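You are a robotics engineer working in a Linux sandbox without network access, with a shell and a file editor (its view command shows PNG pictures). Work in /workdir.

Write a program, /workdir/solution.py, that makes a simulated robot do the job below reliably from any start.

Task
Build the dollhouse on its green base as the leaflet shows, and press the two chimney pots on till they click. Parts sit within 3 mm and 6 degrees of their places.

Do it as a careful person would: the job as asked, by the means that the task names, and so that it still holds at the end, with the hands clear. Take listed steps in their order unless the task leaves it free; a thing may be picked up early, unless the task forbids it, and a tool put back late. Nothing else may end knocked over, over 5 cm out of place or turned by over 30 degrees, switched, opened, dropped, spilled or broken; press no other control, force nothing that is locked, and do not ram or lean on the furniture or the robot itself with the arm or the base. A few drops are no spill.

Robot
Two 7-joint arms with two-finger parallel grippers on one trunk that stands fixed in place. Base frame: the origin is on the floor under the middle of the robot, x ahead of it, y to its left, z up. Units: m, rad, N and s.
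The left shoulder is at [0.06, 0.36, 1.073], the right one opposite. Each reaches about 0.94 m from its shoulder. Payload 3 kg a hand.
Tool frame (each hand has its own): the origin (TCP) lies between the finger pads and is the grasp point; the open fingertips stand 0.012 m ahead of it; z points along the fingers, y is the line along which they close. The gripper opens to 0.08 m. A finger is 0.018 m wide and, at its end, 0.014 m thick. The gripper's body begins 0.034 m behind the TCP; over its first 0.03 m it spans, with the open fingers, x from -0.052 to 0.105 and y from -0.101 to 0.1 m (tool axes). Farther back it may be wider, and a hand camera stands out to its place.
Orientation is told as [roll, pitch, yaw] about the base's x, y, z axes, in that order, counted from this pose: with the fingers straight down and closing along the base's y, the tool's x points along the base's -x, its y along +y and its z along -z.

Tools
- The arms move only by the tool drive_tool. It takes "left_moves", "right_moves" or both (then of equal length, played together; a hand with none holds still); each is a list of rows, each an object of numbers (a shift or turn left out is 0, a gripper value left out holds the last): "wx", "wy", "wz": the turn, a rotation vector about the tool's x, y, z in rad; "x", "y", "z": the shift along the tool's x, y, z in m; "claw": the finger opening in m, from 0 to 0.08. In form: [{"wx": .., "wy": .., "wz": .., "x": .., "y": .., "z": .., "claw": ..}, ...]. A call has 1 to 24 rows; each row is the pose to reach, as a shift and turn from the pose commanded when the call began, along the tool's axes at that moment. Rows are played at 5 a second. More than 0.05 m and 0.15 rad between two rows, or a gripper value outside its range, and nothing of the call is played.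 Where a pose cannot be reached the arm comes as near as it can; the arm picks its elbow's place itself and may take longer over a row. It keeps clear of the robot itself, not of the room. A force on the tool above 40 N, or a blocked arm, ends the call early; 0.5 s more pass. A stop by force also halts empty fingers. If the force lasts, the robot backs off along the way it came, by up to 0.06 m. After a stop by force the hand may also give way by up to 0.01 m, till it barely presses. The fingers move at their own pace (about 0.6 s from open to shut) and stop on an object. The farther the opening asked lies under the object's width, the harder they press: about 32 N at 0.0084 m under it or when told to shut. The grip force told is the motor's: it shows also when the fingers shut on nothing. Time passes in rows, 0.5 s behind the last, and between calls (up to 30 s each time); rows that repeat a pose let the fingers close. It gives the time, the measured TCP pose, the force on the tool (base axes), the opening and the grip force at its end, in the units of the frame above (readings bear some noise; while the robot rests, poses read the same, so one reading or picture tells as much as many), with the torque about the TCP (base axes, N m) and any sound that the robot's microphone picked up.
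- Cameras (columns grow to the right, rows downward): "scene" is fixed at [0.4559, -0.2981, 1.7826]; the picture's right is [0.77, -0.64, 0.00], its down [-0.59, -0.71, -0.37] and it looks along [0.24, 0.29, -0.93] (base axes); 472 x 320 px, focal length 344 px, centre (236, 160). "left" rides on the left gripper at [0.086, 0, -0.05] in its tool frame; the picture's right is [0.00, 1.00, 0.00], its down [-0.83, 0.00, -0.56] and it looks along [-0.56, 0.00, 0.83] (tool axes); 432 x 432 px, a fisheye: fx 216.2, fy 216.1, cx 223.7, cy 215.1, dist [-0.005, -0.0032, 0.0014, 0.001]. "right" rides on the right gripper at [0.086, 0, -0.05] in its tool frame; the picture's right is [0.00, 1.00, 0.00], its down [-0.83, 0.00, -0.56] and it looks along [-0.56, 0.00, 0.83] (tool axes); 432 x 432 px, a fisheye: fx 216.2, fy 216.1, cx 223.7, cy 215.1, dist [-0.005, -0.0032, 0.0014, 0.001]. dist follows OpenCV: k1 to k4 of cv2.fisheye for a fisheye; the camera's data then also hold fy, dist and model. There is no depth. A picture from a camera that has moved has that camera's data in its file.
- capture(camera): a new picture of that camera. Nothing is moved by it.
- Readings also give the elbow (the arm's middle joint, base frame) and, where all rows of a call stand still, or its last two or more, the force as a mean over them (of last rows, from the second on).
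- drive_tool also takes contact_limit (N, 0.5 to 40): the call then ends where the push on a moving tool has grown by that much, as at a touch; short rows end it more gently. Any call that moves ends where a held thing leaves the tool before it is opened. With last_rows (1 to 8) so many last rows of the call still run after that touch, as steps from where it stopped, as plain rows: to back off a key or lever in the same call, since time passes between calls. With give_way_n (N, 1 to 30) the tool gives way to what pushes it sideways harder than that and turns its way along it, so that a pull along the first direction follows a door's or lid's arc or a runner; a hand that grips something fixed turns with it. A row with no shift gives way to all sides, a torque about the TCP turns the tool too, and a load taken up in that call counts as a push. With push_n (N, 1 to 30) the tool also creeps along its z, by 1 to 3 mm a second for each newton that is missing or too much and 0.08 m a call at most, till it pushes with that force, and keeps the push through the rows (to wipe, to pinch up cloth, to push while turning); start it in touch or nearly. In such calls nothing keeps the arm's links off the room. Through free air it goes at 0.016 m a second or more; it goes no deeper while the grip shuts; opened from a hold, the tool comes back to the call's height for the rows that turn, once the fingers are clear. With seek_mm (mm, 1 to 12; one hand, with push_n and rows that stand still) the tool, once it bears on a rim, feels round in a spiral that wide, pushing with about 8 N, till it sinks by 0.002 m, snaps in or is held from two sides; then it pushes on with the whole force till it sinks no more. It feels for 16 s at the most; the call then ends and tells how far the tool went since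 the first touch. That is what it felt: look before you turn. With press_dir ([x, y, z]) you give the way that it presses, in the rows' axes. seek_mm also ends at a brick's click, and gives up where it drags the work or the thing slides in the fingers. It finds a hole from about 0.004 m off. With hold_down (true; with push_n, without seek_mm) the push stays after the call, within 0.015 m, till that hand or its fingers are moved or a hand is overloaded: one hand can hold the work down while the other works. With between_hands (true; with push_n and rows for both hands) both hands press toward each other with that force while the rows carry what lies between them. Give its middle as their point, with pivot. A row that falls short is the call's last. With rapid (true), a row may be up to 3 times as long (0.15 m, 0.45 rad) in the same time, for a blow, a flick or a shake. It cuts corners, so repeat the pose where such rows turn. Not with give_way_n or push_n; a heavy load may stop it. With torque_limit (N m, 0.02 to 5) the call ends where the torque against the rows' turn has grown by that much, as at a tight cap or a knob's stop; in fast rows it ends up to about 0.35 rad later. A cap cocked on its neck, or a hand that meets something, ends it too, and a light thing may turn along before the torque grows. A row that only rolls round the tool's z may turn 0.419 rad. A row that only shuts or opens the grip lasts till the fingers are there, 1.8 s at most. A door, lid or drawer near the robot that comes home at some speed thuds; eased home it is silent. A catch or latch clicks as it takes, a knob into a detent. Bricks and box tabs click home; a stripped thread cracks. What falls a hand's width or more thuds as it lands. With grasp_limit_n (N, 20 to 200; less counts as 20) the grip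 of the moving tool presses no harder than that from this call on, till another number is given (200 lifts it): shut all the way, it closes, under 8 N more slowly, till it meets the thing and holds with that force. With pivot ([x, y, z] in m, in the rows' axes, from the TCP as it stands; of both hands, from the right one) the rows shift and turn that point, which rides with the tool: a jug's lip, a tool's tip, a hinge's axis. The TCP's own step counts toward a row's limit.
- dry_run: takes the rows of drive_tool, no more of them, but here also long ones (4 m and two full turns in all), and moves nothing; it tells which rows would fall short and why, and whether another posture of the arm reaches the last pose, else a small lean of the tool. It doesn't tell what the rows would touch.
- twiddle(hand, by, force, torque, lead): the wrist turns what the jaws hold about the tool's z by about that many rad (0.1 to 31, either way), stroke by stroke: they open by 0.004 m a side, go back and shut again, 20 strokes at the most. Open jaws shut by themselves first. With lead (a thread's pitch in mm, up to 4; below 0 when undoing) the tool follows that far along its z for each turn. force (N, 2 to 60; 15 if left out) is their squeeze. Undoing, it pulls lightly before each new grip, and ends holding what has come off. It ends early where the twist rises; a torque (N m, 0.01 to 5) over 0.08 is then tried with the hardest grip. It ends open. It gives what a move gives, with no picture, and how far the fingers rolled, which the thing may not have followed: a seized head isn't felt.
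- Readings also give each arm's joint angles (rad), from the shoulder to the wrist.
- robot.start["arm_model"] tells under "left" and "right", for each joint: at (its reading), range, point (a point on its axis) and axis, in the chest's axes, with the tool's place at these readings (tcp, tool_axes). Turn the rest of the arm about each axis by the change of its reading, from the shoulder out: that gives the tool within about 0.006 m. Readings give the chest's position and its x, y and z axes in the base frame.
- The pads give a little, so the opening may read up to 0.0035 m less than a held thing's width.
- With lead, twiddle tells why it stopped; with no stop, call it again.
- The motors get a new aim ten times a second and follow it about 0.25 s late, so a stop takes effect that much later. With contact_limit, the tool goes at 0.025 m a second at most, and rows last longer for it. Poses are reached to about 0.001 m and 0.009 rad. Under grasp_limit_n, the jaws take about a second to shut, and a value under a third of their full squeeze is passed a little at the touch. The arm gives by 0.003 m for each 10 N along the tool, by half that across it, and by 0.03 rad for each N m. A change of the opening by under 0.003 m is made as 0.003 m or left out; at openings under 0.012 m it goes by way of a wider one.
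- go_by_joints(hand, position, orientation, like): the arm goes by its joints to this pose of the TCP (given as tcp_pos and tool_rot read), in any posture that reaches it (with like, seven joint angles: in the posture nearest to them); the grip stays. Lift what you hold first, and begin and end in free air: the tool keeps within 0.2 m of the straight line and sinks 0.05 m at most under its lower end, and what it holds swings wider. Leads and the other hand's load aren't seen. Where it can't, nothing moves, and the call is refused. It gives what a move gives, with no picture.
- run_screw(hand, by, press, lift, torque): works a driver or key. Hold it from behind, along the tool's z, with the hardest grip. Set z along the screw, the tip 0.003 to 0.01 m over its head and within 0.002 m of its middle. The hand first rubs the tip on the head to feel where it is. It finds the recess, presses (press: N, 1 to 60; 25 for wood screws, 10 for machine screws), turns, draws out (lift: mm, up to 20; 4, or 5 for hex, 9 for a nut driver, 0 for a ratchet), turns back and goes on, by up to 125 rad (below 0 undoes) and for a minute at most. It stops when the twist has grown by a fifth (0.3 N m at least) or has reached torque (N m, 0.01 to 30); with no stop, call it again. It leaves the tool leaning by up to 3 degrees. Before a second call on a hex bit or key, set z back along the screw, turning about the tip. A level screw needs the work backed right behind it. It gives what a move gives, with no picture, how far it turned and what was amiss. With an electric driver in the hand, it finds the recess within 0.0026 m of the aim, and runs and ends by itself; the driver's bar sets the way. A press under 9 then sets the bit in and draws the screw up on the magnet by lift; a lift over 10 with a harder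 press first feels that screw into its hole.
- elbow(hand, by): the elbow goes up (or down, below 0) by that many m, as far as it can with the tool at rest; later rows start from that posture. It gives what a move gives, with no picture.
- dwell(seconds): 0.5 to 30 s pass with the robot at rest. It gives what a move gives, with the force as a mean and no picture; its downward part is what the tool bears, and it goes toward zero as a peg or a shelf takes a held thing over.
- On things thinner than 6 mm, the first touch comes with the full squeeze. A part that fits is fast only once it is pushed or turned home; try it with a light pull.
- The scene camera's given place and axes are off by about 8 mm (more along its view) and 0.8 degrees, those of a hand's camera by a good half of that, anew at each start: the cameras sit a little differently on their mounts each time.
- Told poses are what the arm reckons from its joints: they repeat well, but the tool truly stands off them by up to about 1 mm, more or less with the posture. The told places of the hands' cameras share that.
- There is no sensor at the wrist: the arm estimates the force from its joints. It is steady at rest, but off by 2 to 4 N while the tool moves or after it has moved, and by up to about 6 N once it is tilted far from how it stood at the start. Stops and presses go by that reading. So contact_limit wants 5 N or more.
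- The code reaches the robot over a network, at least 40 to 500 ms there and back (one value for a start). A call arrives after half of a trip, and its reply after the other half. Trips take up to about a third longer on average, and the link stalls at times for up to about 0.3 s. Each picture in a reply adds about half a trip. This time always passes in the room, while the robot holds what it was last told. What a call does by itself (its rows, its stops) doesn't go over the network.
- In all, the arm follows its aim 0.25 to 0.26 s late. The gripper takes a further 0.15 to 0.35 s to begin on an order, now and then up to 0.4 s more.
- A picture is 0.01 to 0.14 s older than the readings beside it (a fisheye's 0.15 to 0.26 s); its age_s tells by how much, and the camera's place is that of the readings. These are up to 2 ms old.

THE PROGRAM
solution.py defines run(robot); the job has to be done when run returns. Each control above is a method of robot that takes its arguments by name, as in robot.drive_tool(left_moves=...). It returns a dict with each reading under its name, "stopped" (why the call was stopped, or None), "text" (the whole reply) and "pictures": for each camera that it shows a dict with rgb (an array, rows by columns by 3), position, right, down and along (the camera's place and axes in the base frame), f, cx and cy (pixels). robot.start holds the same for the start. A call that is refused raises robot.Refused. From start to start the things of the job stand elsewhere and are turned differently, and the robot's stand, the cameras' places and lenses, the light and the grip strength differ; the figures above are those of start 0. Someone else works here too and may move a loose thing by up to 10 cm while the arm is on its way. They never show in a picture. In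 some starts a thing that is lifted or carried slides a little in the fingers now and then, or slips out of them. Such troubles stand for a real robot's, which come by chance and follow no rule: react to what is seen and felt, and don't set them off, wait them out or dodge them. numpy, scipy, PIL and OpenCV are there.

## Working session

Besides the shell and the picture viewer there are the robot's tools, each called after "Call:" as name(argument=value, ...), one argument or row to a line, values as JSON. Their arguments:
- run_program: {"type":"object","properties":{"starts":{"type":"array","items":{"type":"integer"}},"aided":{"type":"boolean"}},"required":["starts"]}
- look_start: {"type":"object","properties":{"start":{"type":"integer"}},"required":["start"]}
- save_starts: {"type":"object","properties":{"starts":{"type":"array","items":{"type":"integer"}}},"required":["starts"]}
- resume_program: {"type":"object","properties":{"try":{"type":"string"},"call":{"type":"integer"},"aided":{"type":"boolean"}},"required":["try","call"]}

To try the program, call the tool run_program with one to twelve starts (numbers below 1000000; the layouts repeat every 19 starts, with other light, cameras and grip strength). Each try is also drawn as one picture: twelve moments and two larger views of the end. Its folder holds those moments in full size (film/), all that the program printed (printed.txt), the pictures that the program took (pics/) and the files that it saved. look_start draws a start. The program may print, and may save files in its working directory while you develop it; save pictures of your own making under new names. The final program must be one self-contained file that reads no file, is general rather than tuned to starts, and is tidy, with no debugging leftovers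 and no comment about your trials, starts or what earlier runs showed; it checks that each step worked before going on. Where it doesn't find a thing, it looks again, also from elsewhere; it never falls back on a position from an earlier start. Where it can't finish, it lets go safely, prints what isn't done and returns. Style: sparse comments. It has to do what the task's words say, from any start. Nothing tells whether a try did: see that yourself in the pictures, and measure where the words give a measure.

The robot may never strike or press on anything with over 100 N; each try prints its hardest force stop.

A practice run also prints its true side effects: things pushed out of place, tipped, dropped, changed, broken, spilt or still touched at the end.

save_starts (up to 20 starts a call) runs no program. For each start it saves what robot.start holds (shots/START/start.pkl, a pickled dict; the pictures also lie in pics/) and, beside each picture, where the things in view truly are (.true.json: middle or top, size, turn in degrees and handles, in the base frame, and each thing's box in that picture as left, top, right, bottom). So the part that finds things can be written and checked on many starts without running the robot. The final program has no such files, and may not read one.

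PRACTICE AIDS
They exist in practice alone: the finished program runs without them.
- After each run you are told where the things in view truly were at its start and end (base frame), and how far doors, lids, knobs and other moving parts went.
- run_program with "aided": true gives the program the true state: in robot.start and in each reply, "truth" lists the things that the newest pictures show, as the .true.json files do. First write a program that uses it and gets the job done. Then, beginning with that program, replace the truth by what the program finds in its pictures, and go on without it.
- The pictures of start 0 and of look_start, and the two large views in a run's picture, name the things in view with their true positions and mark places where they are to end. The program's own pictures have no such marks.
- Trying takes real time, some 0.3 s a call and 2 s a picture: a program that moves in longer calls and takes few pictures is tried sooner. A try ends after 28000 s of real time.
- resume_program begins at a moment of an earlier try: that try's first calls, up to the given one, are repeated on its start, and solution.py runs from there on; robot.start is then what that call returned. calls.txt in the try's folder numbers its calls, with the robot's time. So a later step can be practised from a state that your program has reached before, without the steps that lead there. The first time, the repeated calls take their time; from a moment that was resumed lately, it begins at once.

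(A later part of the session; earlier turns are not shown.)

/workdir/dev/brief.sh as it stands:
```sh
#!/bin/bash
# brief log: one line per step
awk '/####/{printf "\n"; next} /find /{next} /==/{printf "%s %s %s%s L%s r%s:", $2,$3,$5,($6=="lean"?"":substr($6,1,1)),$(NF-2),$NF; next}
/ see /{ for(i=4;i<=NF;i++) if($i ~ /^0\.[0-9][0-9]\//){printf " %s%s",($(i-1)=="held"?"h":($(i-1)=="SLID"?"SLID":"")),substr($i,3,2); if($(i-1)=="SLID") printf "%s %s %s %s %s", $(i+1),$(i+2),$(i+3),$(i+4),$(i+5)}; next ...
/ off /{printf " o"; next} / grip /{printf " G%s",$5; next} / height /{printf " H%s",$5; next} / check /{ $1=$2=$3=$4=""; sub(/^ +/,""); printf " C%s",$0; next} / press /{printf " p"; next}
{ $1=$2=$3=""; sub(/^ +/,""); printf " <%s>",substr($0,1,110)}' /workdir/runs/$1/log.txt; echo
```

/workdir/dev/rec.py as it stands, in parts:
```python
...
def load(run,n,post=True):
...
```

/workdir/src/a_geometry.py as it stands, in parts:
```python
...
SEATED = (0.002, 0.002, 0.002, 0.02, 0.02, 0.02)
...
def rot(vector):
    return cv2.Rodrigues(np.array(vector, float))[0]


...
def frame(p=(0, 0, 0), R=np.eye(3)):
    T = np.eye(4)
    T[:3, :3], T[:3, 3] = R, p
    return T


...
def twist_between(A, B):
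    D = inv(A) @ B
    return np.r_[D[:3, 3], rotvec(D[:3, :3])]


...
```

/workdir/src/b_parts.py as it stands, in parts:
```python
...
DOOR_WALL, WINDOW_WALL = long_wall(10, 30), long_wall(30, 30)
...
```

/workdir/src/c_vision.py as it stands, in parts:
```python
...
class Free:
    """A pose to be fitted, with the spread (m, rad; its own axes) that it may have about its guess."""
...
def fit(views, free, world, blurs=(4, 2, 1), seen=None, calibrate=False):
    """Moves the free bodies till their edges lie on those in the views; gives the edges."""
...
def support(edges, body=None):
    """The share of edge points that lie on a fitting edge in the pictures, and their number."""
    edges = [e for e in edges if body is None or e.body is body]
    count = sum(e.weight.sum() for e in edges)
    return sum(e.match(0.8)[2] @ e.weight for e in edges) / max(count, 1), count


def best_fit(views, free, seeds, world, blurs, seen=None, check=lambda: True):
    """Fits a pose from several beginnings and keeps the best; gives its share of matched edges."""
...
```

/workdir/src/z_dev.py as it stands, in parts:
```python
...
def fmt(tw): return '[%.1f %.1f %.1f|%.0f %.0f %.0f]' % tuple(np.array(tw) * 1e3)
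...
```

```bash
cd /workdir/dev; bash brief.sh 030_start1008 | cut -c1-900; tail -30 ../runs/030_start1008/log.txt | cut -c1-220
```

```text
c32 v13 staircaser L35 r1.9: 80 80 G25.9 88 h70 86 h59 o H-1.2 <slide 32 [-25.0 -58.8 -0.0|0 -0 -150] [1.7 1.1 0.5]> 82 C0.69 [0.4 -0.1 -0.9|1 -4 8]
c52 v18 doorw L15 r1.3: 70 68 G58.9 82 h75 76 h73 o H0.3 71 C0.74 [0.0 0.6 0.1|8 3 -1]
c69 v23 doorl L9 r3.4: 67 57 G43.5 70 h68 72 h65 o H-1.2 71 C0.78 [-0.0 0.3 -1.2|8 3 3]
c87 v28 windowl L21 r5.8: 75 60 G43.4 69 h73 68 h72 o 70 h71 o H-1.1 67 C0.77 [-0.2 1.3 -0.9|28 2 2]
c106 v34 sidew L10 r1.8: 79 71 G8.0 <STOP stopped in row 13 (left hand): the held thing left the tool [-0.5 0.9 -0.2]> <TEXT heard: thud> <DROP 16 side wall hand [ 0.714 -0.025 0.918] rest [0.629 0.241 0.769]> <root base 0.57/994 [-1.2 0.3 -0.3|3 -1 -3]> <root floor 0.85/413 [-0.0 0.1 -0.1|-1 1 2]> <root floor 0.82/664 [-0.5 -0.5 -0.0|0 1 0]> <root roof 0.80/365 [-0.2 -0.1 0.3|-3 -0 2]> <near door wall 0.40/218 0.72 [0.1 1.2 -0.0|-108 -0 1]> <KNOCKED door wall> <near staircase 0.53/259 0.55 [-0.1 0.2 -0.7|10 2 12]> <guess 0.45 [0.757 0.009 0.781] [-0.3 -1. -0. ] True> <guess 0.41 [0.752 0.004 0.804] [-0.3 0.6 0.7] True> <guess 0.41 [0.769 0.005 0.793] [-0.3 -0.4 0.9] True> <guess 0.39 [0.737 0.009 0.792] [ 0.2 -0.1 1. ] True> <guess 0.37 [0.751 0.003 0.795] [0.3 0.9 0.4] True> <guess 0.37 [0.751 0.011 0.791] [-0.3 0.1 -1. ] True> <track side wall 0.79 [0.759 0.007 0.782] up [-0.26 -0.97 
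c171 v55 sidew L0 r1.1: 77 69 G8.0 54 h73 56 h62 o 56 h61 o H0.3 56 C0.75 [0.1 1.2 0.4|11 -1 -1]
c191 v61 innerw L5 r0.9: 80 74 G8.0 60 h70 43 h64 o H-0.3 50 C0.68 [0.0 1.2 0.6|9 -1 -3]
c209 v66 floorr L0 r0.0: 86 82 G35.3 76 h79 80 h78 o 80 h78 o <STOP stopped in row 7 (right hand): touch [ 0. -0.6 -0.3]> H6.6 79 h78 o 78 h76 o H0.6 79 C0.83 [-0.2 0.0 -0.1|8 5 0]
c235 v74 windoww L20 r0.5: 69 62 G59.4 62 h74 62 h72 o 54 h72 o H0.9 62 C0.72 [-0.0 0.3 0.1|6 2 -1]
c254 v80 windowl L9 r3.1: 63 62 G43.5 <STOP stopped in row 5 (left hand): the held thing left the tool [-0.3 -0.1 -1.7]> <DROP 15 window hand [0.759 0.302 0.792] rest [0.76 0.302 0.745]> <root long rack 0.74/123 [-0.5 0.5 0.3|-2 0 -4]> <root short rack 0.80/709 [-0.6 0.1 -0.5|-1 -4 3]> <guess 0.56 [0.76 0.299 0.756] [0.2 0. 1. ] True> <guess 0.55 [0.887 0.093 0.806] [-0.4 -0.3 -0.9] False> <guess 0.53 [0.881 0.09 0.81 ] [ 0.5 -0.1 -0.8] False> <guess 0.52 [0.878 0.097 0.819] [-0.7 -0.4 -0.6] False> <guess 0.52 [0.893 0.088 0.795] [-0.4 0. 0.9] False> <guess 0.43 [0.874 0.108 0.844] [-0.4 0.3 -0.9] False> <guess 0.43 [0.876 0.102 0.842] [-0.1 0.3 0.9] False> <guess 0.43 [0.841 0.104 0.843] [ 0.7 -0.7 0.2] True> <guess 0.41 [0.878 0.096 0.795] [-0.3 -0.7 -0.7] False> <guess 0.39 [0.889 0.098 0.843] [-0.4 -0.8 -0.5] False> <guess 0.38 [0.852 0.121 0.86 ] [0.5 0.2 0.8] True> <track window 0.
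c289 v91 windowl L18 r5.3: 74 57 G43.4 64 h73 62 h70 o H-0.2 58 C0.76 [0.6 0.3 -0.6|14 5 9]
c306 v96 sidew L5 r1.8: 77 69 G8.0 68 h72 60 h58 o 59 h63 o H-1.0 67 C0.76 [0.1 0.7 0.1|10 -0 5]
c325 v102 sidew L0 r1.5: 75 70 G8.0 <STOP stopped in row 15 (left hand): the held thing left the tool [ 0.1 0.5 -0.4]> <TEXT heard: thud> <DROP 19 side wall hand [0.724 0.154 0.992] rest [0.619 0.43 0.769]> <TEXT heard: thud> <root base 0.70/1476 [0.2 -0.3 -1.3|-3 -2 -2]> <root short rack 0.83/146 [-1.2 -0.9 0.2|-1 -3 -5]> <near side wall 0.64/67 0.65 [0.8 0.6 0.3|-1 -9 -3]> <guess 0.28 [0.818 0.342 0.87 ] [0.7 0.7 0. ] False> <guess 0.27 [0.821 0.346 0.861] [-0.7 -0.1 -0.7] False> <guess 0.27 [0.787 0.344 0.867] [0.7 0. 0.7] False> <guess 0.26 [0.865 0.348 0.861] [-0.6 -0. -0.8] False> <guess 0.26 [0.798 0.336 0.874] [ 0.6 -0.6 0.5] False> <guess 0.24 [0.847 0.366 0.837] [-0.6 -0.5 0.6] False> <guess 0.24 [0.793 0.366 0.865] [-0.1 0.2 -1. ] False> <guess 0.24 [0.781 0.332 0.881] [ 0.7 -0.6 0.4] False> <guess 0.23 [0.779 0.368 0.855] [-0. -0.8 -0.6] False> <guess 0.23 [0.858 0.364 0.868]
 1054 c388 v124    guess 0.21 [0.747 0.353 0.855] [0.4 0.6 0.7] False
 1054 c388 v124    guess 0.21 [0.882 0.354 0.887] [-0.2  0.8  0.6] False
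 1054 c388 v124    guess 0.21 [0.92  0.073 0.77 ] [0.3 0.9 0.3] True
 1054 c388 v124    guess 0.21 [0.865 0.344 0.89 ] [ 0.3 -0.5 -0.8] False
 1054 c388 v124    guess 0.21 [ 0.525 -0.021  0.779] [-0.   0.5  0.8] False
 1054 c388 v124    guess 0.21 [0.917 0.066 0.758] [0.6 0.7 0.2] True
 1054 c388 v124    guess 0.21 [0.714 0.353 0.857] [-0.4 -0.2  0.9] False
 1054 c388 v124    guess 0.21 [ 0.535 -0.027  0.763] [ 0.3  1.  -0. ] False
 1054 c388 v124    guess 0.21 [0.755 0.334 0.885] [-0.5  0.7 -0.4] False
 1054 c388 v124    guess 0.20 [0.522 0.261 0.816] [-0.  1.  0.] False
 1054 c388 v124    guess 0.20 [0.897 0.132 0.972] [ 1.   0.  -0.1] False
 1054 c388 v124    guess 0.20 [0.773 0.327 0.888] [ 0.4 -0.8  0.3] False
 1054 c388 v124    guess 0.20 [0.768 0.315 0.898] [-0.7 -0.7  0.2] False
 1054 c388 v124    guess 0.20 [ 0.921 -0.062  0.833] [-0.  -1.   0.1] False
 1054 c388 v124    guess 0.20 [0.951 0.132 0.925] [ 0.1  0.6 -0.8] False
 1054 c388 v124    guess 0.20 [ 0.911 -0.02   0.835] [-0.9 -0.1  0.5] False
 1054 c388 v124    guess 0.20 [ 0.954 -0.018  0.814] [-0.  -0.9  0.5] False
 1054 c388 v124    guess 0.20 [ 0.551 -0.023  0.772] [-0.1 -0.5  0.9] True
 1054 c388 v124    guess 0.20 [0.953 0.309 0.923] [ 0.   0.6 -0.8] False
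 1054 c388 v124    guess 0.20 [0.523 0.249 0.84 ] [-0.1  0.3 -1. ] False
 1054 c388 v124    guess 0.20 [0.846 0.324 0.894] [-0.6 -0.3 -0.7] False
 1054 c388 v124    guess 0.20 [0.954 0.059 0.807] [ 0.   0.9 -0.5] True
 1054 c388 v124    guess 0.20 [0.861 0.165 0.973] [ 1.  -0.1 -0. ] False
 1054 c388 v124    guess 0.20 [0.9   0.04  0.758] [ 0.4 -0.   0.9] True
 1054 c388 v124   track side wall 0.49 [0.896 0.034 0.769] up [ 0.3  -0.19  0.93]
 1054 c388 v124   root base 0.69/1474 [0.0 0.0 0.0|0 -0 -0]
 1054 c388 v124   near side wall 0.49/130 0.49 [0.0 0.0 1.7|7 -7 11]
 1054 c388 v124   near side wall 0.62/67 0.62 [0.7 0.5 0.2|-2 -8 -7]
 1054 c388 v124 
 1054 c388 v124 END Trouble('no grasp on the side wall is in reach')
```

```bash
cd /workdir/dev; grep -vE "guess" ../runs/030_start1008/log.txt | sed -n '/c106 /,/c171 /p' | cut -c1-200; cat rec.py
```

```text
  247 c106 v34 see base 0.67/332 [-0.3 -0.2 0.1|0 0 -1]
  247 c106 v34   check 0.77 [-0.2 1.3 -0.9|28 2 2]
  247 c106 v34 #### step 4 cpu 63
  247 c106 v34 == side wall left lean 10 cost 1.8
  252 c108 v35 see short rack 0.79/581 [1.0 0.3 0.2|2 -1 -2]
  257 c111 v36 see short rack 0.71/499 [0.3 -0.3 0.2|-2 1 1]
  260 c112 v36   grip 8.0 [-0.5 1.2 0.4|-4 -5 -0]
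  264 c114 v36   STOP stopped in row 13 (left hand): the held thing left the tool [-0.5  0.9 -0.2]
  264 c114 v36   TEXT heard: thud
  264 c114 v36 DROP 16 side wall hand [ 0.714 -0.025  0.918] rest [0.629 0.241 0.769]
  294 c125 v40   root base 0.57/994 [-1.2 0.3 -0.3|3 -1 -3]
  294 c125 v40   root floor 0.85/413 [-0.0 0.1 -0.1|-1 1 2]
  294 c125 v40   root floor 0.82/664 [-0.5 -0.5 -0.0|0 1 0]
  294 c125 v40   root roof 0.80/365 [-0.2 -0.1 0.3|-3 -0 2]
  294 c125 v40   near door wall 0.40/218 0.72 [0.1 1.2 -0.0|-108 -0 1]
  294 c125 v40   KNOCKED door wall
  294 c125 v40   near staircase 0.53/259 0.55 [-0.1 0.2 -0.7|10 2 12]
  294 c125 v40   track side wall 0.79 [0.759 0.007 0.782] up [-0.26 -0.97  0.01]
  294 c125 v40   root base 0.77/600 [-0.1 -0.4 -0.4|1 -0 2]
  294 c125 v40   root floor 0.82/664 [-0.0 -0.0 -0.0|-0 -0 0]
  294 c125 v40 
  328 c126 v40 == side wall left lean 21 cost 2.2 w8 skew [0. 0. 0.]
  336 c129 v41 see side wall 0.76/132 [0.6 -0.5 1.0|-5 -1 0]
  341 c132 v42 see side wall 0.69/151 [-0.1 -0.7 -1.1|-5 2 -1]
  344 c133 v42   grip 7.4 [0.9 0.0 -1.0|-2 -0 -0]
  346 c134 v42   HANDOVER to right cost 0.3 [ 0.    -0.008  0.056] [ 0.    0.26 -0.97]
  350 c135 v42   dry left every row is in reach
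  354 c137 v43 see side wall 0.62/99 [-0.1 0.0 -0.2|11 0 -5] held 0.62/100 [0.8 0.4 -0.4|2 -7 -0]
  354 c137 v43   dry right every row is in reach
  362 c139 v44 see side wall 0.84/88 [0.2 -0.7 -0.6|-6 -2 2] held 0.83/88 [1.4 -0.4 -0.9|-1 -1 2]
  369 c141 v45 see side wall 0.79/108 [0.1 0.0 0.1|-0 -0 0] held 0.80/108 [0.6 -0.7 -0.9|1 -2 2]
  374 c142 v45   grip 8.0 [-0.1 0.2 -1.0|-1 2 -0]
  378 c145 v46   given held 0.70/110 [1.1 -0.4 -0.7|1 -2 2]
  393 c149 v47 see base 0.56/268 [0.4 -0.4 0.1|-1 0 1] held 0.79/77 [1.1 0.5 -1.3|-1 -2 3]
  404 c153 v48 see base 0.53/356 [0.3 -0.1 0.0|-3 0 -1] held 0.77/63 [1.0 0.5 -1.3|0 -2 1]
  404 c153 v48   off [-0.8 -0.1 11.0|8 -3 5]
  406 c155 v49 see base 0.56/347 [-0.0 0.3 -0.2|1 1 -0] held 0.75/59 [1.2 0.4 -1.1|0 -2 1]
  406 c155 v49   off [0.4 0.5 10.8|-1 1 -4]
  409 c157 v50 see base 0.52/356 [0.2 -0.4 -0.1|-2 -1 -1] held 0.76/63 [1.1 0.7 -1.1|1 -2 2]
  409 c157 v50   off [-0.3 -0.2 10.6|1 2 -3]
  412 c158 v50   height 1.2 [ 0.6 -2.   4.4]
  416 c161 v51 see base 0.60/418 [-0.3 0.1 -0.1|3 1 2]
  416 c161 v51   check 0.79 [0.0 0.6 -0.0|6 0 0]
  442 c171 v55   root base 0.64/1393 [0.4 1.3 0.6|2 -0 -1]
from lib import *
class FR:
    def __init__(s): s.start={k+'_'+n:v for k in('left','right') for n,v in dict(tcp_pos=[0,0,0],tool_rot=[0,0,0],contact_force=[0,0,0],width=0,**{'joint angles':[0]*7}).items()}
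trace=lambda *a:None
import lib; lib.trace=trace
def load(run,n,post=True):
    run=run if '/' in run else '/workdir/runs/'+run
    d=pickle.load(open('%s/rec/%03d.pk'%(run,n),'rb')); st=d['state']; f='%s/rec/%03d.post'%(run,n)
    if post and os.path.exists(f): st=pickle.load(open(f,'rb'))
    b=Builder(FR()); lib._restore(b,st)
    for a in (b.left,b.right):
        a.T,a.width=st['arms'][a.side][2:4]; a.load=next((x for x in b.scene.world if x.carrier is a.hold),None)
    arm=getattr(b,d['side']); v=View(d['pic'],arm,arm.body()); v.name='%d %s'%(n,d['label']); v.truth=d['truth']
    return b,arm,v
def edges_of(b,v,bodies=None):
    E=[e for e in (Edges(v,x,b.scene.world) for x in bodies or b.scene.world if x.shape.solids[0].colour!='brown') if len(e.local)]
    for e in E: e.scan(4)
    return E
if __name__=='__main__':
    run=sys.argv[1]; ims=[]; s=2; crop=(0,0,432,380); raw=False
    for a in sys.argv[2:]:
        if a[0]=='s': s=int(a[1:])
        elif a[0]=='c': crop=eval(a[1:])
        elif a=='raw': raw=not raw
        else:
            b,arm,v=load(run,int(a)); ims.append(draw(v,[] if raw else edges_of(b,v),s,crop))
    save('/workdir/v/a.png',tile(ims,min(len(ims),max(1,1800//ims[0].shape[1]))))
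```

```bash
cd /workdir; cat src/b_parts.py src/d_stray.py
```

```text
# ---------------------------------------------------------------- the parts, in mm
# x runs along the house's width, y toward its back; z = 0 is the face that a part rests on.

# log(R/G), log(B/G) and log(G) in shade and in light, and the spread of the two ratios
PALETTE = {
    'other': ((0.25, -0.31, 3.7), (0.22, -0.23, 4.7), (0.04, 0.045)),
    'brown': ((0.41, -0.44, 3.0), (0.32, -0.36, 4.25), (0.05, 0.06)),
    'green': ((-0.15, -0.52, 3.8), (-0.19, -0.51, 4.95), (0.06, 0.08)),
    'wood': ((0.27, -0.52, 4.35), (0.19, -0.37, 5.2), (0.04, 0.06)),
    'yellow': ((0.15, -0.48, 3.9), (0.12, -0.43, 5.2), (0.04, 0.09)),
    'blue': ((-0.06, -0.06, 3.7), (-0.21, 0.13, 5.0), (0.07, 0.09)),
    'pink': ((0.49, -0.08, 3.5), (0.41, -0.02, 4.8), (0.05, 0.06)),
    'white': ((0.10, -0.16, 4.55), (0.07, -0.11, 5.35), (0.04, 0.055)),
    'glass': ((-0.06, -0.09, 4.2), (-0.15, -0.03, 5.0), (0.05, 0.05)),
    'red': ((0.94, -0.39, 3.1), (0.85, -0.20, 4.2), (0.10, 0.10)),
    'slate': ((-0.03, -0.01, 3.4), (-0.08, 0.12, 4.8), (0.05, 0.07)),
    'brick': ((0.54, -0.36, 3.7), (0.50, -0.34, 4.6), (0.06, 0.08)),
    'clay': ((0.60, -0.66, 3.7), (0.47, -0.45, 4.7), (0.06, 0.11)),
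}
NAMES = list(PALETTE)
COLOUR = {name: k for k, name in enumerate(NAMES)}
BASE_GREEN = np.array([-0.18, -0.51, 4.75])
SIDES = (-1, 1)


def peg(x, y, z, length):
    return lathe('wood', x, y, [(2.7, z), (2.7, z + length - np.sign(length) * 2.5), (1.4, z + length)], 10)


def prism(colour, half_length, outline):
    return Solid(colour, [(s * half_length, y, z) for s in SIDES for y, z in outline])


def long_wall(left_sill, right_sill):
    spans = [(-95, -66.5, 70), (-66.5, -29.5, left_sill), (-29.5, 29.5, 70), (29.5, 66.5, right_sill), (66.5, 95, 70)]
    return Shape([box('pink', (a, b), (-4, 4), (0, top)) for a, b, top in spans]
                 + [peg(-75, 0, 0, -8), peg(75, 0, 0, -8), peg(0, 0, 70, 7)])


def short_wall(colour, spans):
    return Shape([box(colour, (-4, 4), (a, b), (low, 70)) for a, b, low in spans]
                 + [peg(0, -30, 0, -8), peg(0, 30, 0, -8), peg(0, 0, 70, 7)])


def insert(height, panes, panel=()):
    """A door or window: two flanges on a core, with the panes and panel painted on them."""
    paint = [('glass', (a * s, b * s), zs, 7.6) for a, b, zs in panes for s in SIDES] + list(panel)
    return Shape([box('white', (-22, 22), (5 * s, 7.5 * s), (-4, height)) for s in SIDES]
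                 + [box('white', (-17.6, 17.6), (-5, 5), (0, height))]
                 + [box(colour, xs, (7 * s, y * s), zs) for colour, xs, zs, y in paint for s in SIDES])


WALL_HOLES = [(x, y) for x in (-91, 0, 91) for y in (-34, 26)] + [(-75, 46), (75, 46)]
TOP_HOLES = [(-91, -4), (0, -4), (91, -4), (0, 46)]
BASE = Shape([box('green', (-110, 110), (-65, 65), (0, 18))],
             [(x, y, 18, 3.1) for x, y in WALL_HOLES + [(27, -22), (27, 14)]])
FLOOR = Shape([box('wood', (-100, 12.3), (-54, 54), (0, 9)), box('wood', (42, 100), (-54, 54), (0, 9)),
               box('wood', (12.3, 42), (-54, -17.7), (0, 9)), box('wood', (12.3, 42), (31.8, 54), (0, 9))],
              [(x, y, 9, 3.1) for x, y in WALL_HOLES + TOP_HOLES])
DOOR_WALL, WINDOW_WALL = long_wall(10, 30), long_wall(30, 30)
SIDE_WALL = short_wall('yellow', [(-45, 45, 0)])
INNER_WALL = short_wall('blue', [(-45, -13, 0), (-13, 13, 50), (13, 45, 0)])
WINDOW = insert(40, [(1.5, 18, (0, 16.5)), (1.5, 18, (19.5, 36))])
DOOR = insert(60, [(2, 14, (30.5, 52))], [('red', (-18, 18), (0, 56), 7.55)])
STAIRS = Shape([box('red', (-13, 13), (9 * k - 31.5, 9 * k - 22.5), (0, 9.86 * (k + 1))) for k in range(7)]
               + [peg(0, -20, 0, -8), peg(0, 16, 0, -8)])
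ROOF = Shape([prism('slate', 106, [(0, 47.5), (58.5 * s, 3.3), (56.5 * s, 0.7), (0, 43.4)]) for s in SIDES]
             + [prism('pink', 100, [(-54, 0), (54, 0), (0, 41)]), box('slate', (-30, 30), (-4, 4), (40, 62))]
             + [box('brick', (57 * s, 79 * s), (-11, 11), (35, 57.3)) for s in SIDES]
             + [peg(68 * s, 0, 57.3, 10) for s in SIDES])
POT = Shape([lathe('clay', 0, 0, profile, 20) for profile in
             ([(8.2, 0), (8.2, 8)], [(7.5, 8), (6.5, 21)], [(8.2, 21), (8.2, 24.5)])], [(0, 0, 24.5, 5.1)])
LONG_RACK = Shape([box('brown', (-140, 140), (-85, 69), (-14, 0))])
SHORT_RACK = Shape([box('brown', (-109, 109), (-52, 52), (-14, 0))])
BOARD_REST = Shape([box('brown', (54 * s, 66 * s), (-45, 45), (-18, 0)) for s in SIDES]
                   + [box('brown', (-54, 54), (-10, 10), (-18, -12))])
STAIR_HOLDER = Shape([box('brown', (-23, 23), (-43, 43), (-14, 0))])


def symmetries(shape):
    count = 24 if shape is POT else 1 if shape in (STAIRS, DOOR_WALL, FLOOR) else 2
    return [flat(0, 0, 0, 2 * np.pi * k / count) for k in range(count)]


# ---------------------------------------------------------------- finding a part that has fallen

CELL, GRID = 3 * MM, (150, 150, 90)
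TUMBLED = (0.008, 0.008, 0.008, 0.2, 0.2, 0.2)
TOPS = (BASE, FLOOR, LONG_RACK, SHORT_RACK, STAIR_HOLDER)
RIGHT_ANGLES = Rotation.create_group('O').as_matrix()


def over_table(points):
    low, high = np.transpose(WORK_AREA)
    return ((points[..., :2] > low + (0.015, -0.05)) & (points[..., :2] < high + (0.08, 0))).all(-1)


def traces(part, view, world):
    """Per pixel, how surely it shows the part's colours on no known thing, and the range of what is known."""
    colours, eye = {s.colour for s in part.shape.solids} - {'wood'} or {'wood'}, view.T[:3, 3]
    height, width = view.rgb.shape[:2]
    rays = view.rays(np.dstack(np.meshgrid(np.arange(0.5, width, 2), np.arange(0.5, height, 2))))
    hits = [view.cast(some, world) for some in np.array_split(rays.reshape(-1, 3), 6)]
    reach, colour = (np.concatenate([hit[k] for hit in hits]).reshape(rays.shape[:2]) for k in (0, 3))
    trusted = np.isfinite(reach) | over_table(eye + rays * (eye[2] - TABLE) / np.maximum(-rays[..., 2:], 0.01))
    reach, colour, trusted = (cv2.resize(np.float32(image), (width, height), interpolation=cv2.INTER_NEAREST)
                              for image in (reach, colour, trusted))
    known = np.max([cv2.dilate(np.float32(colour == k), np.ones((5, 5))) * view.likeness(NAMES[int(k)]) * (k > 1)
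                    for k in np.unique(colour)], axis=0)
    own, ground = (np.max([view.likeness(c) for c in names], axis=0) for names in (colours, {'other', 'brown', 'wood'} - colours))
    sureness = cv2.dilate(own / (own + np.maximum(1.6 * known, ground) + 0.05), np.ones((2, 2)))
    return np.float32(np.minimum(sureness, 0.25 + trusted) + 0.05), np.minimum(reach, 2)


def evidence(part, views, world, low):
    """How well the views agree that the part's colours show in each cell of a grid; below zero inside of things."""
    images, grid = [traces(part, view, world) for view in views], np.zeros(GRID, np.float32)
    for x in range(1, GRID[0] - 1):
        points = low + CELL * (np.indices((1, *GRID[1:])).reshape(3, -1).T + (x, 0, 0))
        total, count = 0.7 * np.log(0.15), 0.7
        for view, (sureness, reach) in zip(views, images):
            at = view.project(points)
            visible = view.shows(at) & (norm(points - view.T[:3, 3], axis=1) < sample(reach, at) + CELL)
            total, count = total + visible * np.log(sample(sureness, at)), count + visible
        taken = points[:, 2] < TABLE - 1.5 * MM
        for body in world:
            near = np.flatnonzero(norm(points - middle_of(body), axis=1) < body.shape.radius)
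            taken[near] |= body.distance(points[near]) < -1.5 * MM
        grid[x, 1:-1, :-1] = np.where(taken, -0.5, np.exp(total / count)).reshape(GRID[1:])[1:-1, :-1]
    return grid


def guesses(part, views, world, spot, outset):
    """Poses at which the part fills the most evidence that was not there at the outset, by many random climbs."""
    shape, low = part.shape, np.r_[spot - CELL * GRID[0] / 2, TABLE - 0.006]
    early = sorted(outset.views, key=lambda view: norm(view.T[:2, 3] - spot))[:7]
    clutter = cv2.dilate(evidence(part, early, outset.world, low), np.ones((5, 5)))
    grid = (evidence(part, views, world, low) * np.clip(1.7 - 2.3 * clutter, 0.3, 1)).ravel()
    cloud = RANDOM.uniform(shape.low - 0.012, shape.high + 0.012, (20000, 3))
    depth = shape.distance(cloud)
    inner, outer = cloud[depth < 0] - shape.middle, cloud[(depth > 0.005) & (depth < 0.01)][:40] - shape.middle
    inner = np.vstack([inner[:55], inner[cKDTree(inner).query(RANDOM.permutation(shape.points)[:40] - shape.middle)[1]]])

    def score(R, p):
        cells = (np.int32((cloud @ R.as_matrix().transpose(0, 2, 1) + p[:, None] - low) / CELL + 0.5) for cloud in (inner, outer))
        a, b = (grid[np.ravel_multi_index(cell.T, GRID, mode='clip')] for cell in cells)
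        return a.mean(0) - 0.35 * np.maximum(b, 0).mean(0)

    odds = np.maximum(grid, 0, dtype=float) ** 5
    cells = np.unravel_index(RANDOM.choice(len(grid), 6000, p=odds / odds.sum()), GRID)
    p, R = low + CELL * np.column_stack(cells), Rotation.random(6000, RANDOM)
    best = score(R, p)
    for scale in np.geomspace(1, 0.08, 70):
        q = p + RANDOM.normal(0, scale * (0.004 + shape.radius / 6), p.shape)
        Q = Rotation.from_rotvec(RANDOM.normal(0, 0.4 * scale, p.shape)) * R
        new = score(Q, q)
        _, place, crowd = np.unique(p // 0.04 @ (1, 100, 10000), return_inverse=True, return_counts=True)
        keep = np.argsort(0.03 * np.log(crowd[place]) - np.maximum(new, best))[:int(len(p) * 0.965)]
        keep += len(p) * (new > best)[keep]
        p, R, best = np.vstack([p, q])[keep], Rotation.concatenate([R, Q])[keep], np.r_[best, new][keep]
    poses, places = [], np.einsum('nij,mj->nmi', R.as_matrix(), inner[:30]) + p[:, None]
    while len(poses) < 6 and best.max() > 0.15:
        k = best.argmax()
        T = frame(p[k], R[k].as_matrix()) @ frame(-shape.middle)
        poses += [T] * resting(part, T, world, 0.008)
        note('   guess %.2f' % best[k], p[k].round(3), R[k].as_matrix()[2].round(1), resting(part, T, world, 0.008))  # DEV
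        best[np.maximum(shape.distance(apply(inv(T), places.reshape(-1, 3))), 0).reshape(len(p), -1).mean(1) < 2.5 * MM] = 0
    return poses


def flips(shape):
    """The turns after which a shape fills about the same space."""
    turns = [frame(shape.middle) @ frame(R=R) @ frame(-shape.middle) for R in RIGHT_ANGLES]
    return [T for T in turns if (shape.distance(apply(T, shape.core)) < 3 * MM).mean() > 0.75]


def resting(part, T, others, slack=0):
    """Whether a part at this pose lies on something and not within it."""
    points, core = apply(T, part.shape.points), apply(T, part.shape.core)
    height, within = points[:, 2].min() - TABLE, np.any([b.distance(core) < 0 for b in others], axis=0).mean()
    return bool(over_table(core.mean(0) + (0.01, 0, 0)) and height > -0.009 - slack and within < 0.25 + 30 * slack
                and min(height - 0.012, gap(points, others)) < 0.013 + slack)


def lay_flat(part, views, others, share):
    """Sets a part that lies about flat on a top exactly flat on it, if the pictures agree."""
    tilted, middle = part.T, frame(middle_of(part))
    face = max(RIGHT_ANGLES[:, 2], key=lambda axis: axis @ tilted[2, :3])
    lean = np.cross(tilted[:3, :3] @ face, UP)
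    T = middle @ frame(R=rot(lean)) @ inv(middle) @ tilted
    tops = [TABLE] + [apply(b.T, b.shape.high)[2] for b in others if b.shape in TOPS and not b.stray]
    rise = min(np.array(tops) - apply(T, part.shape.corners)[:, 2].min(), key=abs)
    if norm(lean) < 0.12 and abs(rise) < 3 * MM:
        part.T, upward = shifted(T, rise * UP), abs(face) > 0.5
        spread = np.r_[np.where(upward, 0.0002, 0.002), np.where(upward, 0.03, 0.002)]
        level = support(fit(views, [Free(part, spread)], others + [part], (2, 1.3, 1.2)))[0]
        note('   flat %.2f %.2f' % (level, share), (rise / MM).round(1), lean.round(2))  # DEV
        part.T, part.spread = (part.T, spread) if level > share - 0.03 else (tilted, SEATED)


def track_down(part, views, scene, spot, least=0.58):
    """Fits a part that may lie anyhow near the spot; False if it is not to be seen."""
    others, turns, before = [b for b in scene.world if b is not part], flips(part.shape), part.T
    middle, blurs = frame(part.shape.middle), (16, 8, 4, 2, 1.3) if part.shape.radius > 0.08 else (5, 2.5, 1.3)

    def refit(seeds, blurs):
        return best_fit(views, Free(part, TUMBLED), seeds, others + [part], blurs, check=lambda: resting(part, part.T, others))

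    poses = guesses(part, views, others, spot, scene.outset)
    unturned = [shifted(before, ((T - before) @ middle)[:3, 3] * (1, 1, 0)) for T in poses[:3]]
    share = refit([before] + unturned + [T @ turn for T in poses for turn in turns[:4]], blurs)
    for _ in range(3):
        if 0.3 < share < 0.7:
            refit([twisted(part.T @ middle, RANDOM.normal(0, 0.7 * bool(k), 6) * TUMBLED) @ inv(middle) for k in range(9)], blurs)
        share = refit([part.T @ turn for turn in turns], (3, 1.5, 1.2))
        if not 0.3 < share < 0.7:
            break
    note('  track', part.name, '%.2f' % share, apply(part.T, part.shape.middle).round(3), 'up', part.T[2, :3].round(2))  # DEV
    stayed = any(near_pose(part.T @ turn, before, 5 * MM, 0.1) for turn in turns)
    if share < min(least, 0.5 if stayed else 1):
        part.T = before
        return False
    alike = turns if part.shape is WINDOW else symmetries(part.shape)
    part.T = max((part.T @ turn for turn in alike), key=lambda T: np.trace(T[:3, :3] @ before[:3, :3].T))
    if part.shape is POT and abs(part.T[2, 2]) < 0.8:
        part.T = part.T @ flat(0, 0, 0, np.arctan2(-part.T[2, 0], part.T[2, 1]))
    part.spread = SEATED
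    lay_flat(part, views, others, share)
    return True


def review(views, scene, spots, unknown=None):
    """Refits what stands near the spots, where something has fallen; a part that was knocked askew becomes a stray."""
    world = [b for b in scene.world if b is not unknown]
    for body in sorted((b for b in world if root_of(b) in world), key=lambda b: bool(b.carrier)):
        before, marks = body.T, [b for b in scene.marks(body) if b in world] if body in scene.loose else [body]
        if not marks or body.shape in (BOARD_REST, DOOR, WINDOW) or body.distance(np.array(spots)).min() > 0.1:
            continue
        if not (body.carrier or body.stray):
            share, count = support(fit(views, [Free(body, SETTLED, levelled(body))], world, (8, 4, 2, 1.3), marks))
            note('  root', body.name, '%.2f/%d' % (share, count), fmt(twist_between(before, body.T)))  # DEV
            body.T = body.T if share > 0.55 and count > 60 else before
            continue
        share, count = support(fit(views, [Free(body, SEATED)], world, (2, 1.3), [body]))
        if share < 0.68 and count > 60:
            axis = np.eye(3)[np.argmax((body.shape.high - body.shape.low)[:2])]
            seeds = [before @ frame(R=rot(tilt * axis)) for tilt in (0, -0.12, 0.12, -0.25, 0.25)]
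            askew = best_fit(views, Free(body, TUMBLED), seeds, world, (5, 2.5, 1.3), [body])
            note('  near', body.name, '%.2f/%d %.2f' % (share, count, askew), fmt(twist_between(before, body.T)))  # DEV
            if askew > max(share + 0.1, 0.55) and not near_pose(before, body.T, 4 * MM, 0.05):
                note('  KNOCKED', body.name)  # DEV
                body.set_loose()
                continue
        body.T = before


def slid_poses(view, load, hold):
    """Poses of a hold, slid and swung between the pads, at which the load's outline covers most of its colours."""
    eye, points = view.T[:3, 3], RANDOM.normal(middle_of(load), 0.6 * load.shape.radius, (1200, 3))
    points = points[view.shows(view.project(points)) & np.isinf(view.cast(unit(points - eye), [])[0])][:600]
    own = np.max([sample(view.map(s.colour), view.project(points)) for s in load.shape.solids], axis=0) - 0.5

    def slid(x, z, swing):
        return hold @ frame((x, 0, z), rot((0, swing, 0)))

    def cover(slide):
        T = slid(*slide) @ load.local
        return own @ np.isfinite(load.shape.cast(apply(inv(T), eye), unit(points - eye) @ T[:3, :3])[0])

    slides = RANDOM.uniform((-0.016, -0.006, -0.8), (0.016, 0.026, 0.8), (600, 3))
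    for scale in (0.6, 0.3):
        slides = np.repeat(sorted(slides, key=cover)[-20:], 10, axis=0)
        slides += RANDOM.normal(0, scale, slides.shape) * (0.005, 0.005, 0.2)
    return [slid(*slide) for slide in sorted(slides, key=cover)[-40::4]]


def find_top(view, window, world):
    """Only a window's top has no groove. Notes the shading of the sides in view and turns the model to suit."""
    eye, middle = view.T[:3, 3], frame(WINDOW.middle)
    poses = [window.T @ middle @ frame(R=rot((0, k * np.pi / 2, 0))) @ inv(middle) for k in range(4)]
    for k, T in enumerate(poses):
        points = apply(T, lattice((-13, 13), (-6.4, 6.4), (40, 40), step=0.81))
        pixels = view.project(points)
        clear = view.shows(pixels) & (view.cast(unit(points - eye), world)[0] > norm(points - eye, axis=1) - MM)
        lines = pixels.reshape(-1, 17, 2)[clear.reshape(-1, 17).all(1)]
        if len(lines) > 10 and T[:3, 2] @ unit(eye - points[0]) > 0.45 and norm(lines[0, 0] - lines[0, -1]) > 13:
            shade = np.log(sample(view.rgb, lines).sum(2).mean(0) + 1)
            window.grooves[k] = (filled(shade) - shade).mean()
            DEV['txt'] += ['groove %d %.2f' % (k, window.grooves[k])]  # DEV
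    k = np.argmin(window.grooves + [0, 0.002, 0.001, 0.002])
    if k:
        window.T, window.grooves, window.failed_holds, window.spread = poses[k], np.roll(window.grooves, -k), [], SEATED
        DEV['txt'] += ['TURNED %d' % k]  # DEV
```

```bash
cd /workdir/dev; cat lib.py | head -60; cat > lean.py <<'EOF'
from rec import *
run=sys.argv[1]
for n in range(int(sys.argv[2]),int(sys.argv[3])+1):
    try: b,arm,v=load(run,n)
    except Exception as e: print(n,'none'); continue
    out=[]
    for w in b.scene.world:
        if w.shape in (DOOR_WALL,WINDOW_WALL) and w.carrier is b.base:
            before=w.T
            s0,c=support(fit([v],[Free(w,SEATED)],b.scene.world,(2,1.3),[w]))
            seeds=[before@frame(R=rot((t,0,0))) for t in (0,-0.08,-0.16,0.08)]
            s=best_fit([v],Free(w,SEATED),seeds,b.scene.world,(4,2,1.3),[w])
            out.append('%s %.2f/%d %.2f %s'%(w.name,s0,c,s,fmt(twist_between(before,w.T))))
            w.T=before
    print(v.name,arm.side,*out)
EOF
python lean.py 030_start1006 70 116
```

```text
import pickle,glob,os,sys,time
_src=''.join(open(f).read() for f in sorted(glob.glob('/workdir/src/*.py')))
exec(compile(_src,'src','exec'))
np.set_printoptions(precision=2,suppress=True,linewidth=170)
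class FA:
    def __init__(s): s.mount_error=np.zeros(6); s.tint=np.zeros(3)
FINGERS=lambda w: Shape([Solid('other',[(x,s*(w/2+y),z) for x in(-11,11) for y,z in((-1,14),(16,14),(27,-25),(27,-36),(-1,-36))]) for s in(-1,1)])
def loadv(f,arm):
    d=pickle.load(open(f,'rb')); v=View(d['pic'],arm); v.name=os.path.basename(f)[:-4]; v.truth=d.get('truth')
    v.hand=Body('hand',FINGERS(d.get('w',0.08)*1e3),v.told@inv(MOUNT)); return v
def save(p,im): cv2.imwrite(p,np.ascontiguousarray(im[:,:,::-1]))
def tile(ims,cols):
    h=max(i.shape[0] for i in ims); w=max(i.shape[1] for i in ims)
    M=np.zeros((h*((len(ims)+cols-1)//cols),w*cols,3),np.uint8)
    for k,i in enumerate(ims): M[k//cols*h:k//cols*h+i.shape[0],k%cols*w:k%cols*w+i.shape[1]]=i
    return M
def draw(v,edges,s=2,crop=None,found=False):
    im=cv2.resize(v.rgb.astype(np.uint8),None,fx=s,fy=s,interpolation=cv2.INTER_CUBIC)
    for e in edges:
        if e.view is not v: continue
        px,gap,b=e.match(0.8)
        for p,g,bb,a in zip(px,gap,b,e.across):
            q=((p+0.5)*s-0.5)*16
            cv2.circle(im,tuple(int(x) for x in q.round()),12,(0,255,255) if bb>0.5 else (255,0,255),-1,cv2.LINE_AA,4)
    if crop is not None: im=im[max(0,crop[1])*s:crop[3]*s,max(0,crop[0])*s:crop[2]*s]
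    im=im.copy(); cv2.putText(im,getattr(v,'name',''),(3,14),0,0.5,(255,255,0)); return im
def around(v,body,pad=12):
    p=v.project(apply(body.T,body.shape.corners)); return [int(x) for x in np.r_[p.min(0)-pad,p.max(0)+pad]]
def ortho(v,o,ex,ey,w,h,res=0.0002,grid=0.01):
    a,b=np.meshgrid((np.arange(int(round(w/res)))+.5)*res,(np.arange(int(round(h/res)))+.5)*res)
    uv=v.project(np.array(o)+a[...,None]*np.array(ex)+b[...,None]*np.array(ey)).astype(np.float32)
    im=cv2.remap(v.rgb.astype(np.uint8),uv,None,cv2.INTER_CUBIC)
    if grid:
        n=int(round(grid/res))
        for dx in (-1,0):
            for dy in (-1,0): im[n+dx::n,n+dy::n]=(0,255,255)
    return im
def from_truth(truth):
    out=[]
    for t in truth:
        n=t['name']; x,y,z=t['centre']; yaw=np.radians(t['yaw']); foot=t['foot_top_z'][0]
        sh={'house base':BASE,'house floor':FLOOR,'door wall':DOOR_WALL,'window wall':WINDOW_WALL,'side wall':SIDE_WALL,'inner wall':INNER_WALL,'toy door':DOOR,'toy window':WINDOW,'staircase':globals().get('STAIRS')}[n]
        if sh is None: continue
        if n in('side wall','inner wall'): yaw-=np.pi/2
        out.append(Body(n,sh,flat(x,y,foot-sh.low[2],yaw)))
    return out
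def planes_report(E,shape,free_bodies):
    """LSQ for plane offsets (tied when coplanar), per-body pose and a brightness bias"""
    key=lambda n,p:(tuple(np.round(n,2)+0.0),round(float(n@p)*1e3,1))
    idx={};rows=[];rhs=[];W=[]
    bs=[b for b in free_bodies if b.shape is shape]
    for e in E:
        if e.body.shape is not shape: continue
        px,gap,bel=e.match(1.2); T=e.body.T
        pull=np.column_stack([((e.view.project(e.points+1e-5*a)-px)*e.across).sum(1) for a in np.eye(3)])/1e-5@T[:3,:3]*1e-3
        con=np.tanh((sample(e.view.rgb,px-2*e.across).sum(1)-sample(e.view.rgb,px+2*e.across).sum(1))/150)
        for i,k in enumerate(e.index):
            r={'bias':con[i]}; p=shape.points[k]
            if shape.is_hole[k]:
                c=np.round((p+shape.face_b[k]*(0.005 if shape is POT else 0.0031))*1e3)
70 pre base left door wall 0.44/26 0.44 [-0.1 0.5 -0.2|-1 0 3]
71 pre base left door wall 0.45/20 0.45 [-0.1 0.3 -0.1|-1 0 1] window wall 0.69/189 0.69 [0.1 0.0 -0.6|4 -3 2]
72 pre long rack left door wall 0.46/16 0.46 [-0.0 -0.1 -0.1|-3 -1 -3] window wall 0.00/0 0.00 [0.0 -0.0 0.0|0 -0 0]
73 pre long rack left door wall 0.00/0 0.00 [0.0 0.0 -0.0|0 -0 0] window wall 0.00/0 0.00 [0.0 -0.0 0.0|0 -0 0]
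74 pre base left door wall 0.49/18 0.49 [-0.1 0.5 -0.1|0 -0 -1] window wall 0.69/200 0.69 [0.0 0.1 -0.4|4 1 -0]
75 pre base left door wall 0.38/31 0.38 [0.3 0.3 0.1|-2 -0 -2] window wall 0.64/223 0.64 [0.0 0.1 -0.4|7 1 1]
76 pre base left door wall 0.49/20 0.49 [-0.1 0.3 -0.1|1 0 -0] window wall 0.69/169 0.70 [0.2 -0.1 -0.4|1 1 0]
77 pre long rack left door wall 0.43/19 0.43 [-0.0 0.4 -0.0|-2 -0 -4] window wall 0.50/25 0.49 [-0.2 0.8 -0.1|5 -2 2]
78 pre long rack left door wall 0.45/15 0.45 [-0.1 0.5 -0.1|-1 -1 -4] window wall 0.00/0 0.00 [0.0 0.0 0.0|-0 0 -0]
79 pre base left door wall 0.38/13 0.34 [0.2 0.3 -0.1|-77 1 6] window wall 0.67/137 0.67 [-0.3 0.2 -0.5|5 7 -1]
80 pre base left door wall 0.46/16 0.46 [-0.0 1.0 -0.1|-0 0 2] window wall 0.66/121 0.68 [-0.2 0.4 0.4|4 -3 2]
81 pre base left door wall 0.46/17 0.47 [0.0 1.1 -0.2|-0 -0 0] window wall 0.65/119 0.69 [0.1 0.5 0.9|3 -6 2]
82 pre base left door wall 0.43/14 0.42 [0.0 0.4 -0.1|-0 0 3] window wall 0.70/96 0.71 [0.0 0.2 -0.5|5 2 0]
83 pre short rack left door wall 0.00/0 0.00 [0.0 0.0 0.0|0 0 -0] window wall 0.00/0 0.00 [0.0 -0.0 0.0|0 0 -0]
84 pre short rack left door wall 0.00/0 0.00 [0.0 0.0 0.0|0 0 -0] window wall 0.00/0 0.00 [0.0 -0.0 0.0|0 0 -0]
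85 pre base left door wall 0.00/0 0.76 [0.2 -2.1 -0.3|-146 2 -2] window wall 0.62/70 0.62 [-0.2 -0.1 -0.0|-2 -6 1]
86 pre base left door wall 0.00/0 0.00 [0.0 -0.0 -0.0|0 -0 -0] window wall 0.56/73 0.53 [-0.6 -0.3 -0.6|-4 5 3]
87 pre base left door wall 0.00/0 0.00 [0.0 0.0 0.0|-0 -0 -0] window wall 0.55/79 0.55 [-0.3 -0.2 -0.6|-4 4 2]
88 pre base left door wall 0.00/0 0.00 [0.0 0.0 0.0|-0 0 0] window wall 0.58/78 0.58 [0.0 -0.2 -0.6|-3 -0 1]
89 pre base left door wall 0.00/0 0.00 [-0.0 0.0 0.0|0 0 0] window wall 0.57/109 0.57 [-0.4 -0.3 0.6|-2 4 3]
90 around right door wall 0.00/0 0.26 [0.2 0.0 -0.1|-160 2 -1] window wall 0.75/62 0.75 [0.2 -0.6 -0.4|2 -1 2]
91 around right door wall 0.21/0 0.22 [0.0 -0.1 -0.0|80 0 -1] window wall 0.72/90 0.72 [0.4 0.0 -0.8|5 -4 1]
92 around right door wall 0.00/0 0.00 [-0.0 0.0 0.0|0 0 0] window wall 0.72/72 0.72 [-0.3 0.2 -0.4|12 -3 1]
93 around right door wall 0.72/2 0.70 [0.1 0.6 0.0|80 0 4] window wall 0.73/53 0.73 [-0.2 -0.2 0.1|2 -1 0]
94 pre short rack left door wall 0.00/0 0.00 [0.0 0.0 0.0|0 -0 0] window wall 0.00/0 0.00 [0.0 0.0 0.0|0 -0 0]
95 pre short rack left door wall 0.00/0 0.00 [0.0 0.0 0.0|0 -0 0] window wall 0.00/0 0.00 [0.0 0.0 0.0|0 -0 0]
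96 pre base left door wall 0.00/0 0.24 [0.1 -3.1 0.2|-139 1 7] window wall 0.66/96 0.66 [0.2 0.5 0.1|7 2 0]
97 pre base left door wall 0.00/0 0.27 [-0.1 0.1 -0.1|-81 0 6] window wall 0.48/85 0.46 [0.0 0.7 0.4|6 -0 2]
98 pre base left door wall 0.33/13 0.26 [0.1 0.3 0.0|-84 1 5] window wall 0.46/87 0.46 [0.0 0.6 -0.3|8 -0 2]
99 pre base left door wall 0.00/0 0.23 [0.5 -3.3 0.3|-137 3 0] window wall 0.54/122 0.54 [-0.0 0.4 0.5|5 -1 -0]
100 pre short rack left door wall 0.00/0 0.00 [-0.0 0.0 0.0|-0 0 -0] window wall 0.00/0 0.00 [0.0 0.0 0.0|-0 0 0]
101 pre short rack left door wall 0.00/0 0.00 [-0.0 0.0 0.0|-0 0 -0] window wall 0.00/0 0.00 [0.0 0.0 0.0|-0 0 0]
102 pre base left door wall 0.00/0 0.31 [-0.3 -3.5 0.3|-136 -1 -12] window wall 0.70/103 0.70 [-0.1 0.3 -0.7|8 -0 3]
103 pre base left door wall 0.00/0 0.24 [0.3 -0.3 0.1|-77 1 1] window wall 0.55/172 0.55 [-0.0 0.4 0.1|5 -0 2]
104 pre base left door wall 0.00/0 0.28 [-0.2 -0.4 -0.1|-77 -1 0] window wall 0.55/170 0.55 [-0.2 0.4 -0.2|6 2 1]
105 pre base left door wall 0.00/0 0.20 [-0.0 -0.1 0.1|-80 0 8] window wall 0.57/175 0.57 [-0.2 0.3 -0.1|5 2 1]
106 pre base left door wall 0.00/0 0.26 [-0.1 -0.5 0.1|-76 -0 -2] window wall 0.53/169 0.53 [-0.1 0.5 -0.1|7 1 1]
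107 pre base left door wall 0.00/0 0.26 [-0.3 -0.2 0.1|-79 -0 3] window wall 0.52/174 0.53 [-0.2 0.5 -0.1|8 2 1]
108 pre base left door wall 0.00/0 0.27 [-0.1 -3.6 0.2|-135 -0 -12] window wall 0.61/166 0.61 [-0.3 0.5 -0.2|7 1 0]
109 pre floor right door wall 0.75/13 0.73 [-0.1 -0.7 0.1|-67 -3 -9] window wall 0.75/2 0.76 [-0.0 0.1 0.2|80 -2 1]
110 pre floor right door wall 0.00/0 0.00 [-0.0 0.0 -0.0|-0 0 0] window wall 0.00/0 0.00 [0.0 0.0 0.0|-0 0 0]
111 pre base right door wall 0.00/0 0.00 [0.0 0.0 0.0|0 0 -0] window wall 0.67/30 0.67 [-0.3 0.5 -0.2|10 -1 1]
112 pre base right door wall 0.00/0 0.00 [0.0 0.0 0.0|-0 -0 -0] window wall 0.47/15 0.47 [-0.2 -0.0 0.0|-1 5 -0]
113 pre base right door wall 0.36/0 0.45 [0.1 0.0 0.0|80 0 0] window wall 0.51/19 0.54 [-0.3 -0.1 -0.0|-77 -14 -0]
114 pre base right door wall 0.37/0 0.47 [0.1 0.0 0.0|80 0 0] window wall 0.51/20 0.52 [-0.1 0.1 0.2|-1 -2 0]
115 pre base right door wall 0.00/0 0.09 [0.1 0.0 -0.0|-160 1 0] window wall 0.54/5 0.58 [-0.2 -0.0 0.0|-80 -1 -0]
116 pre roof right door wall 0.00/0 0.00 [0.0 0.0 0.0|0 0 0] window wall 0.00/0 0.00 [0.0 0.0 0.0|0 0 0]
```

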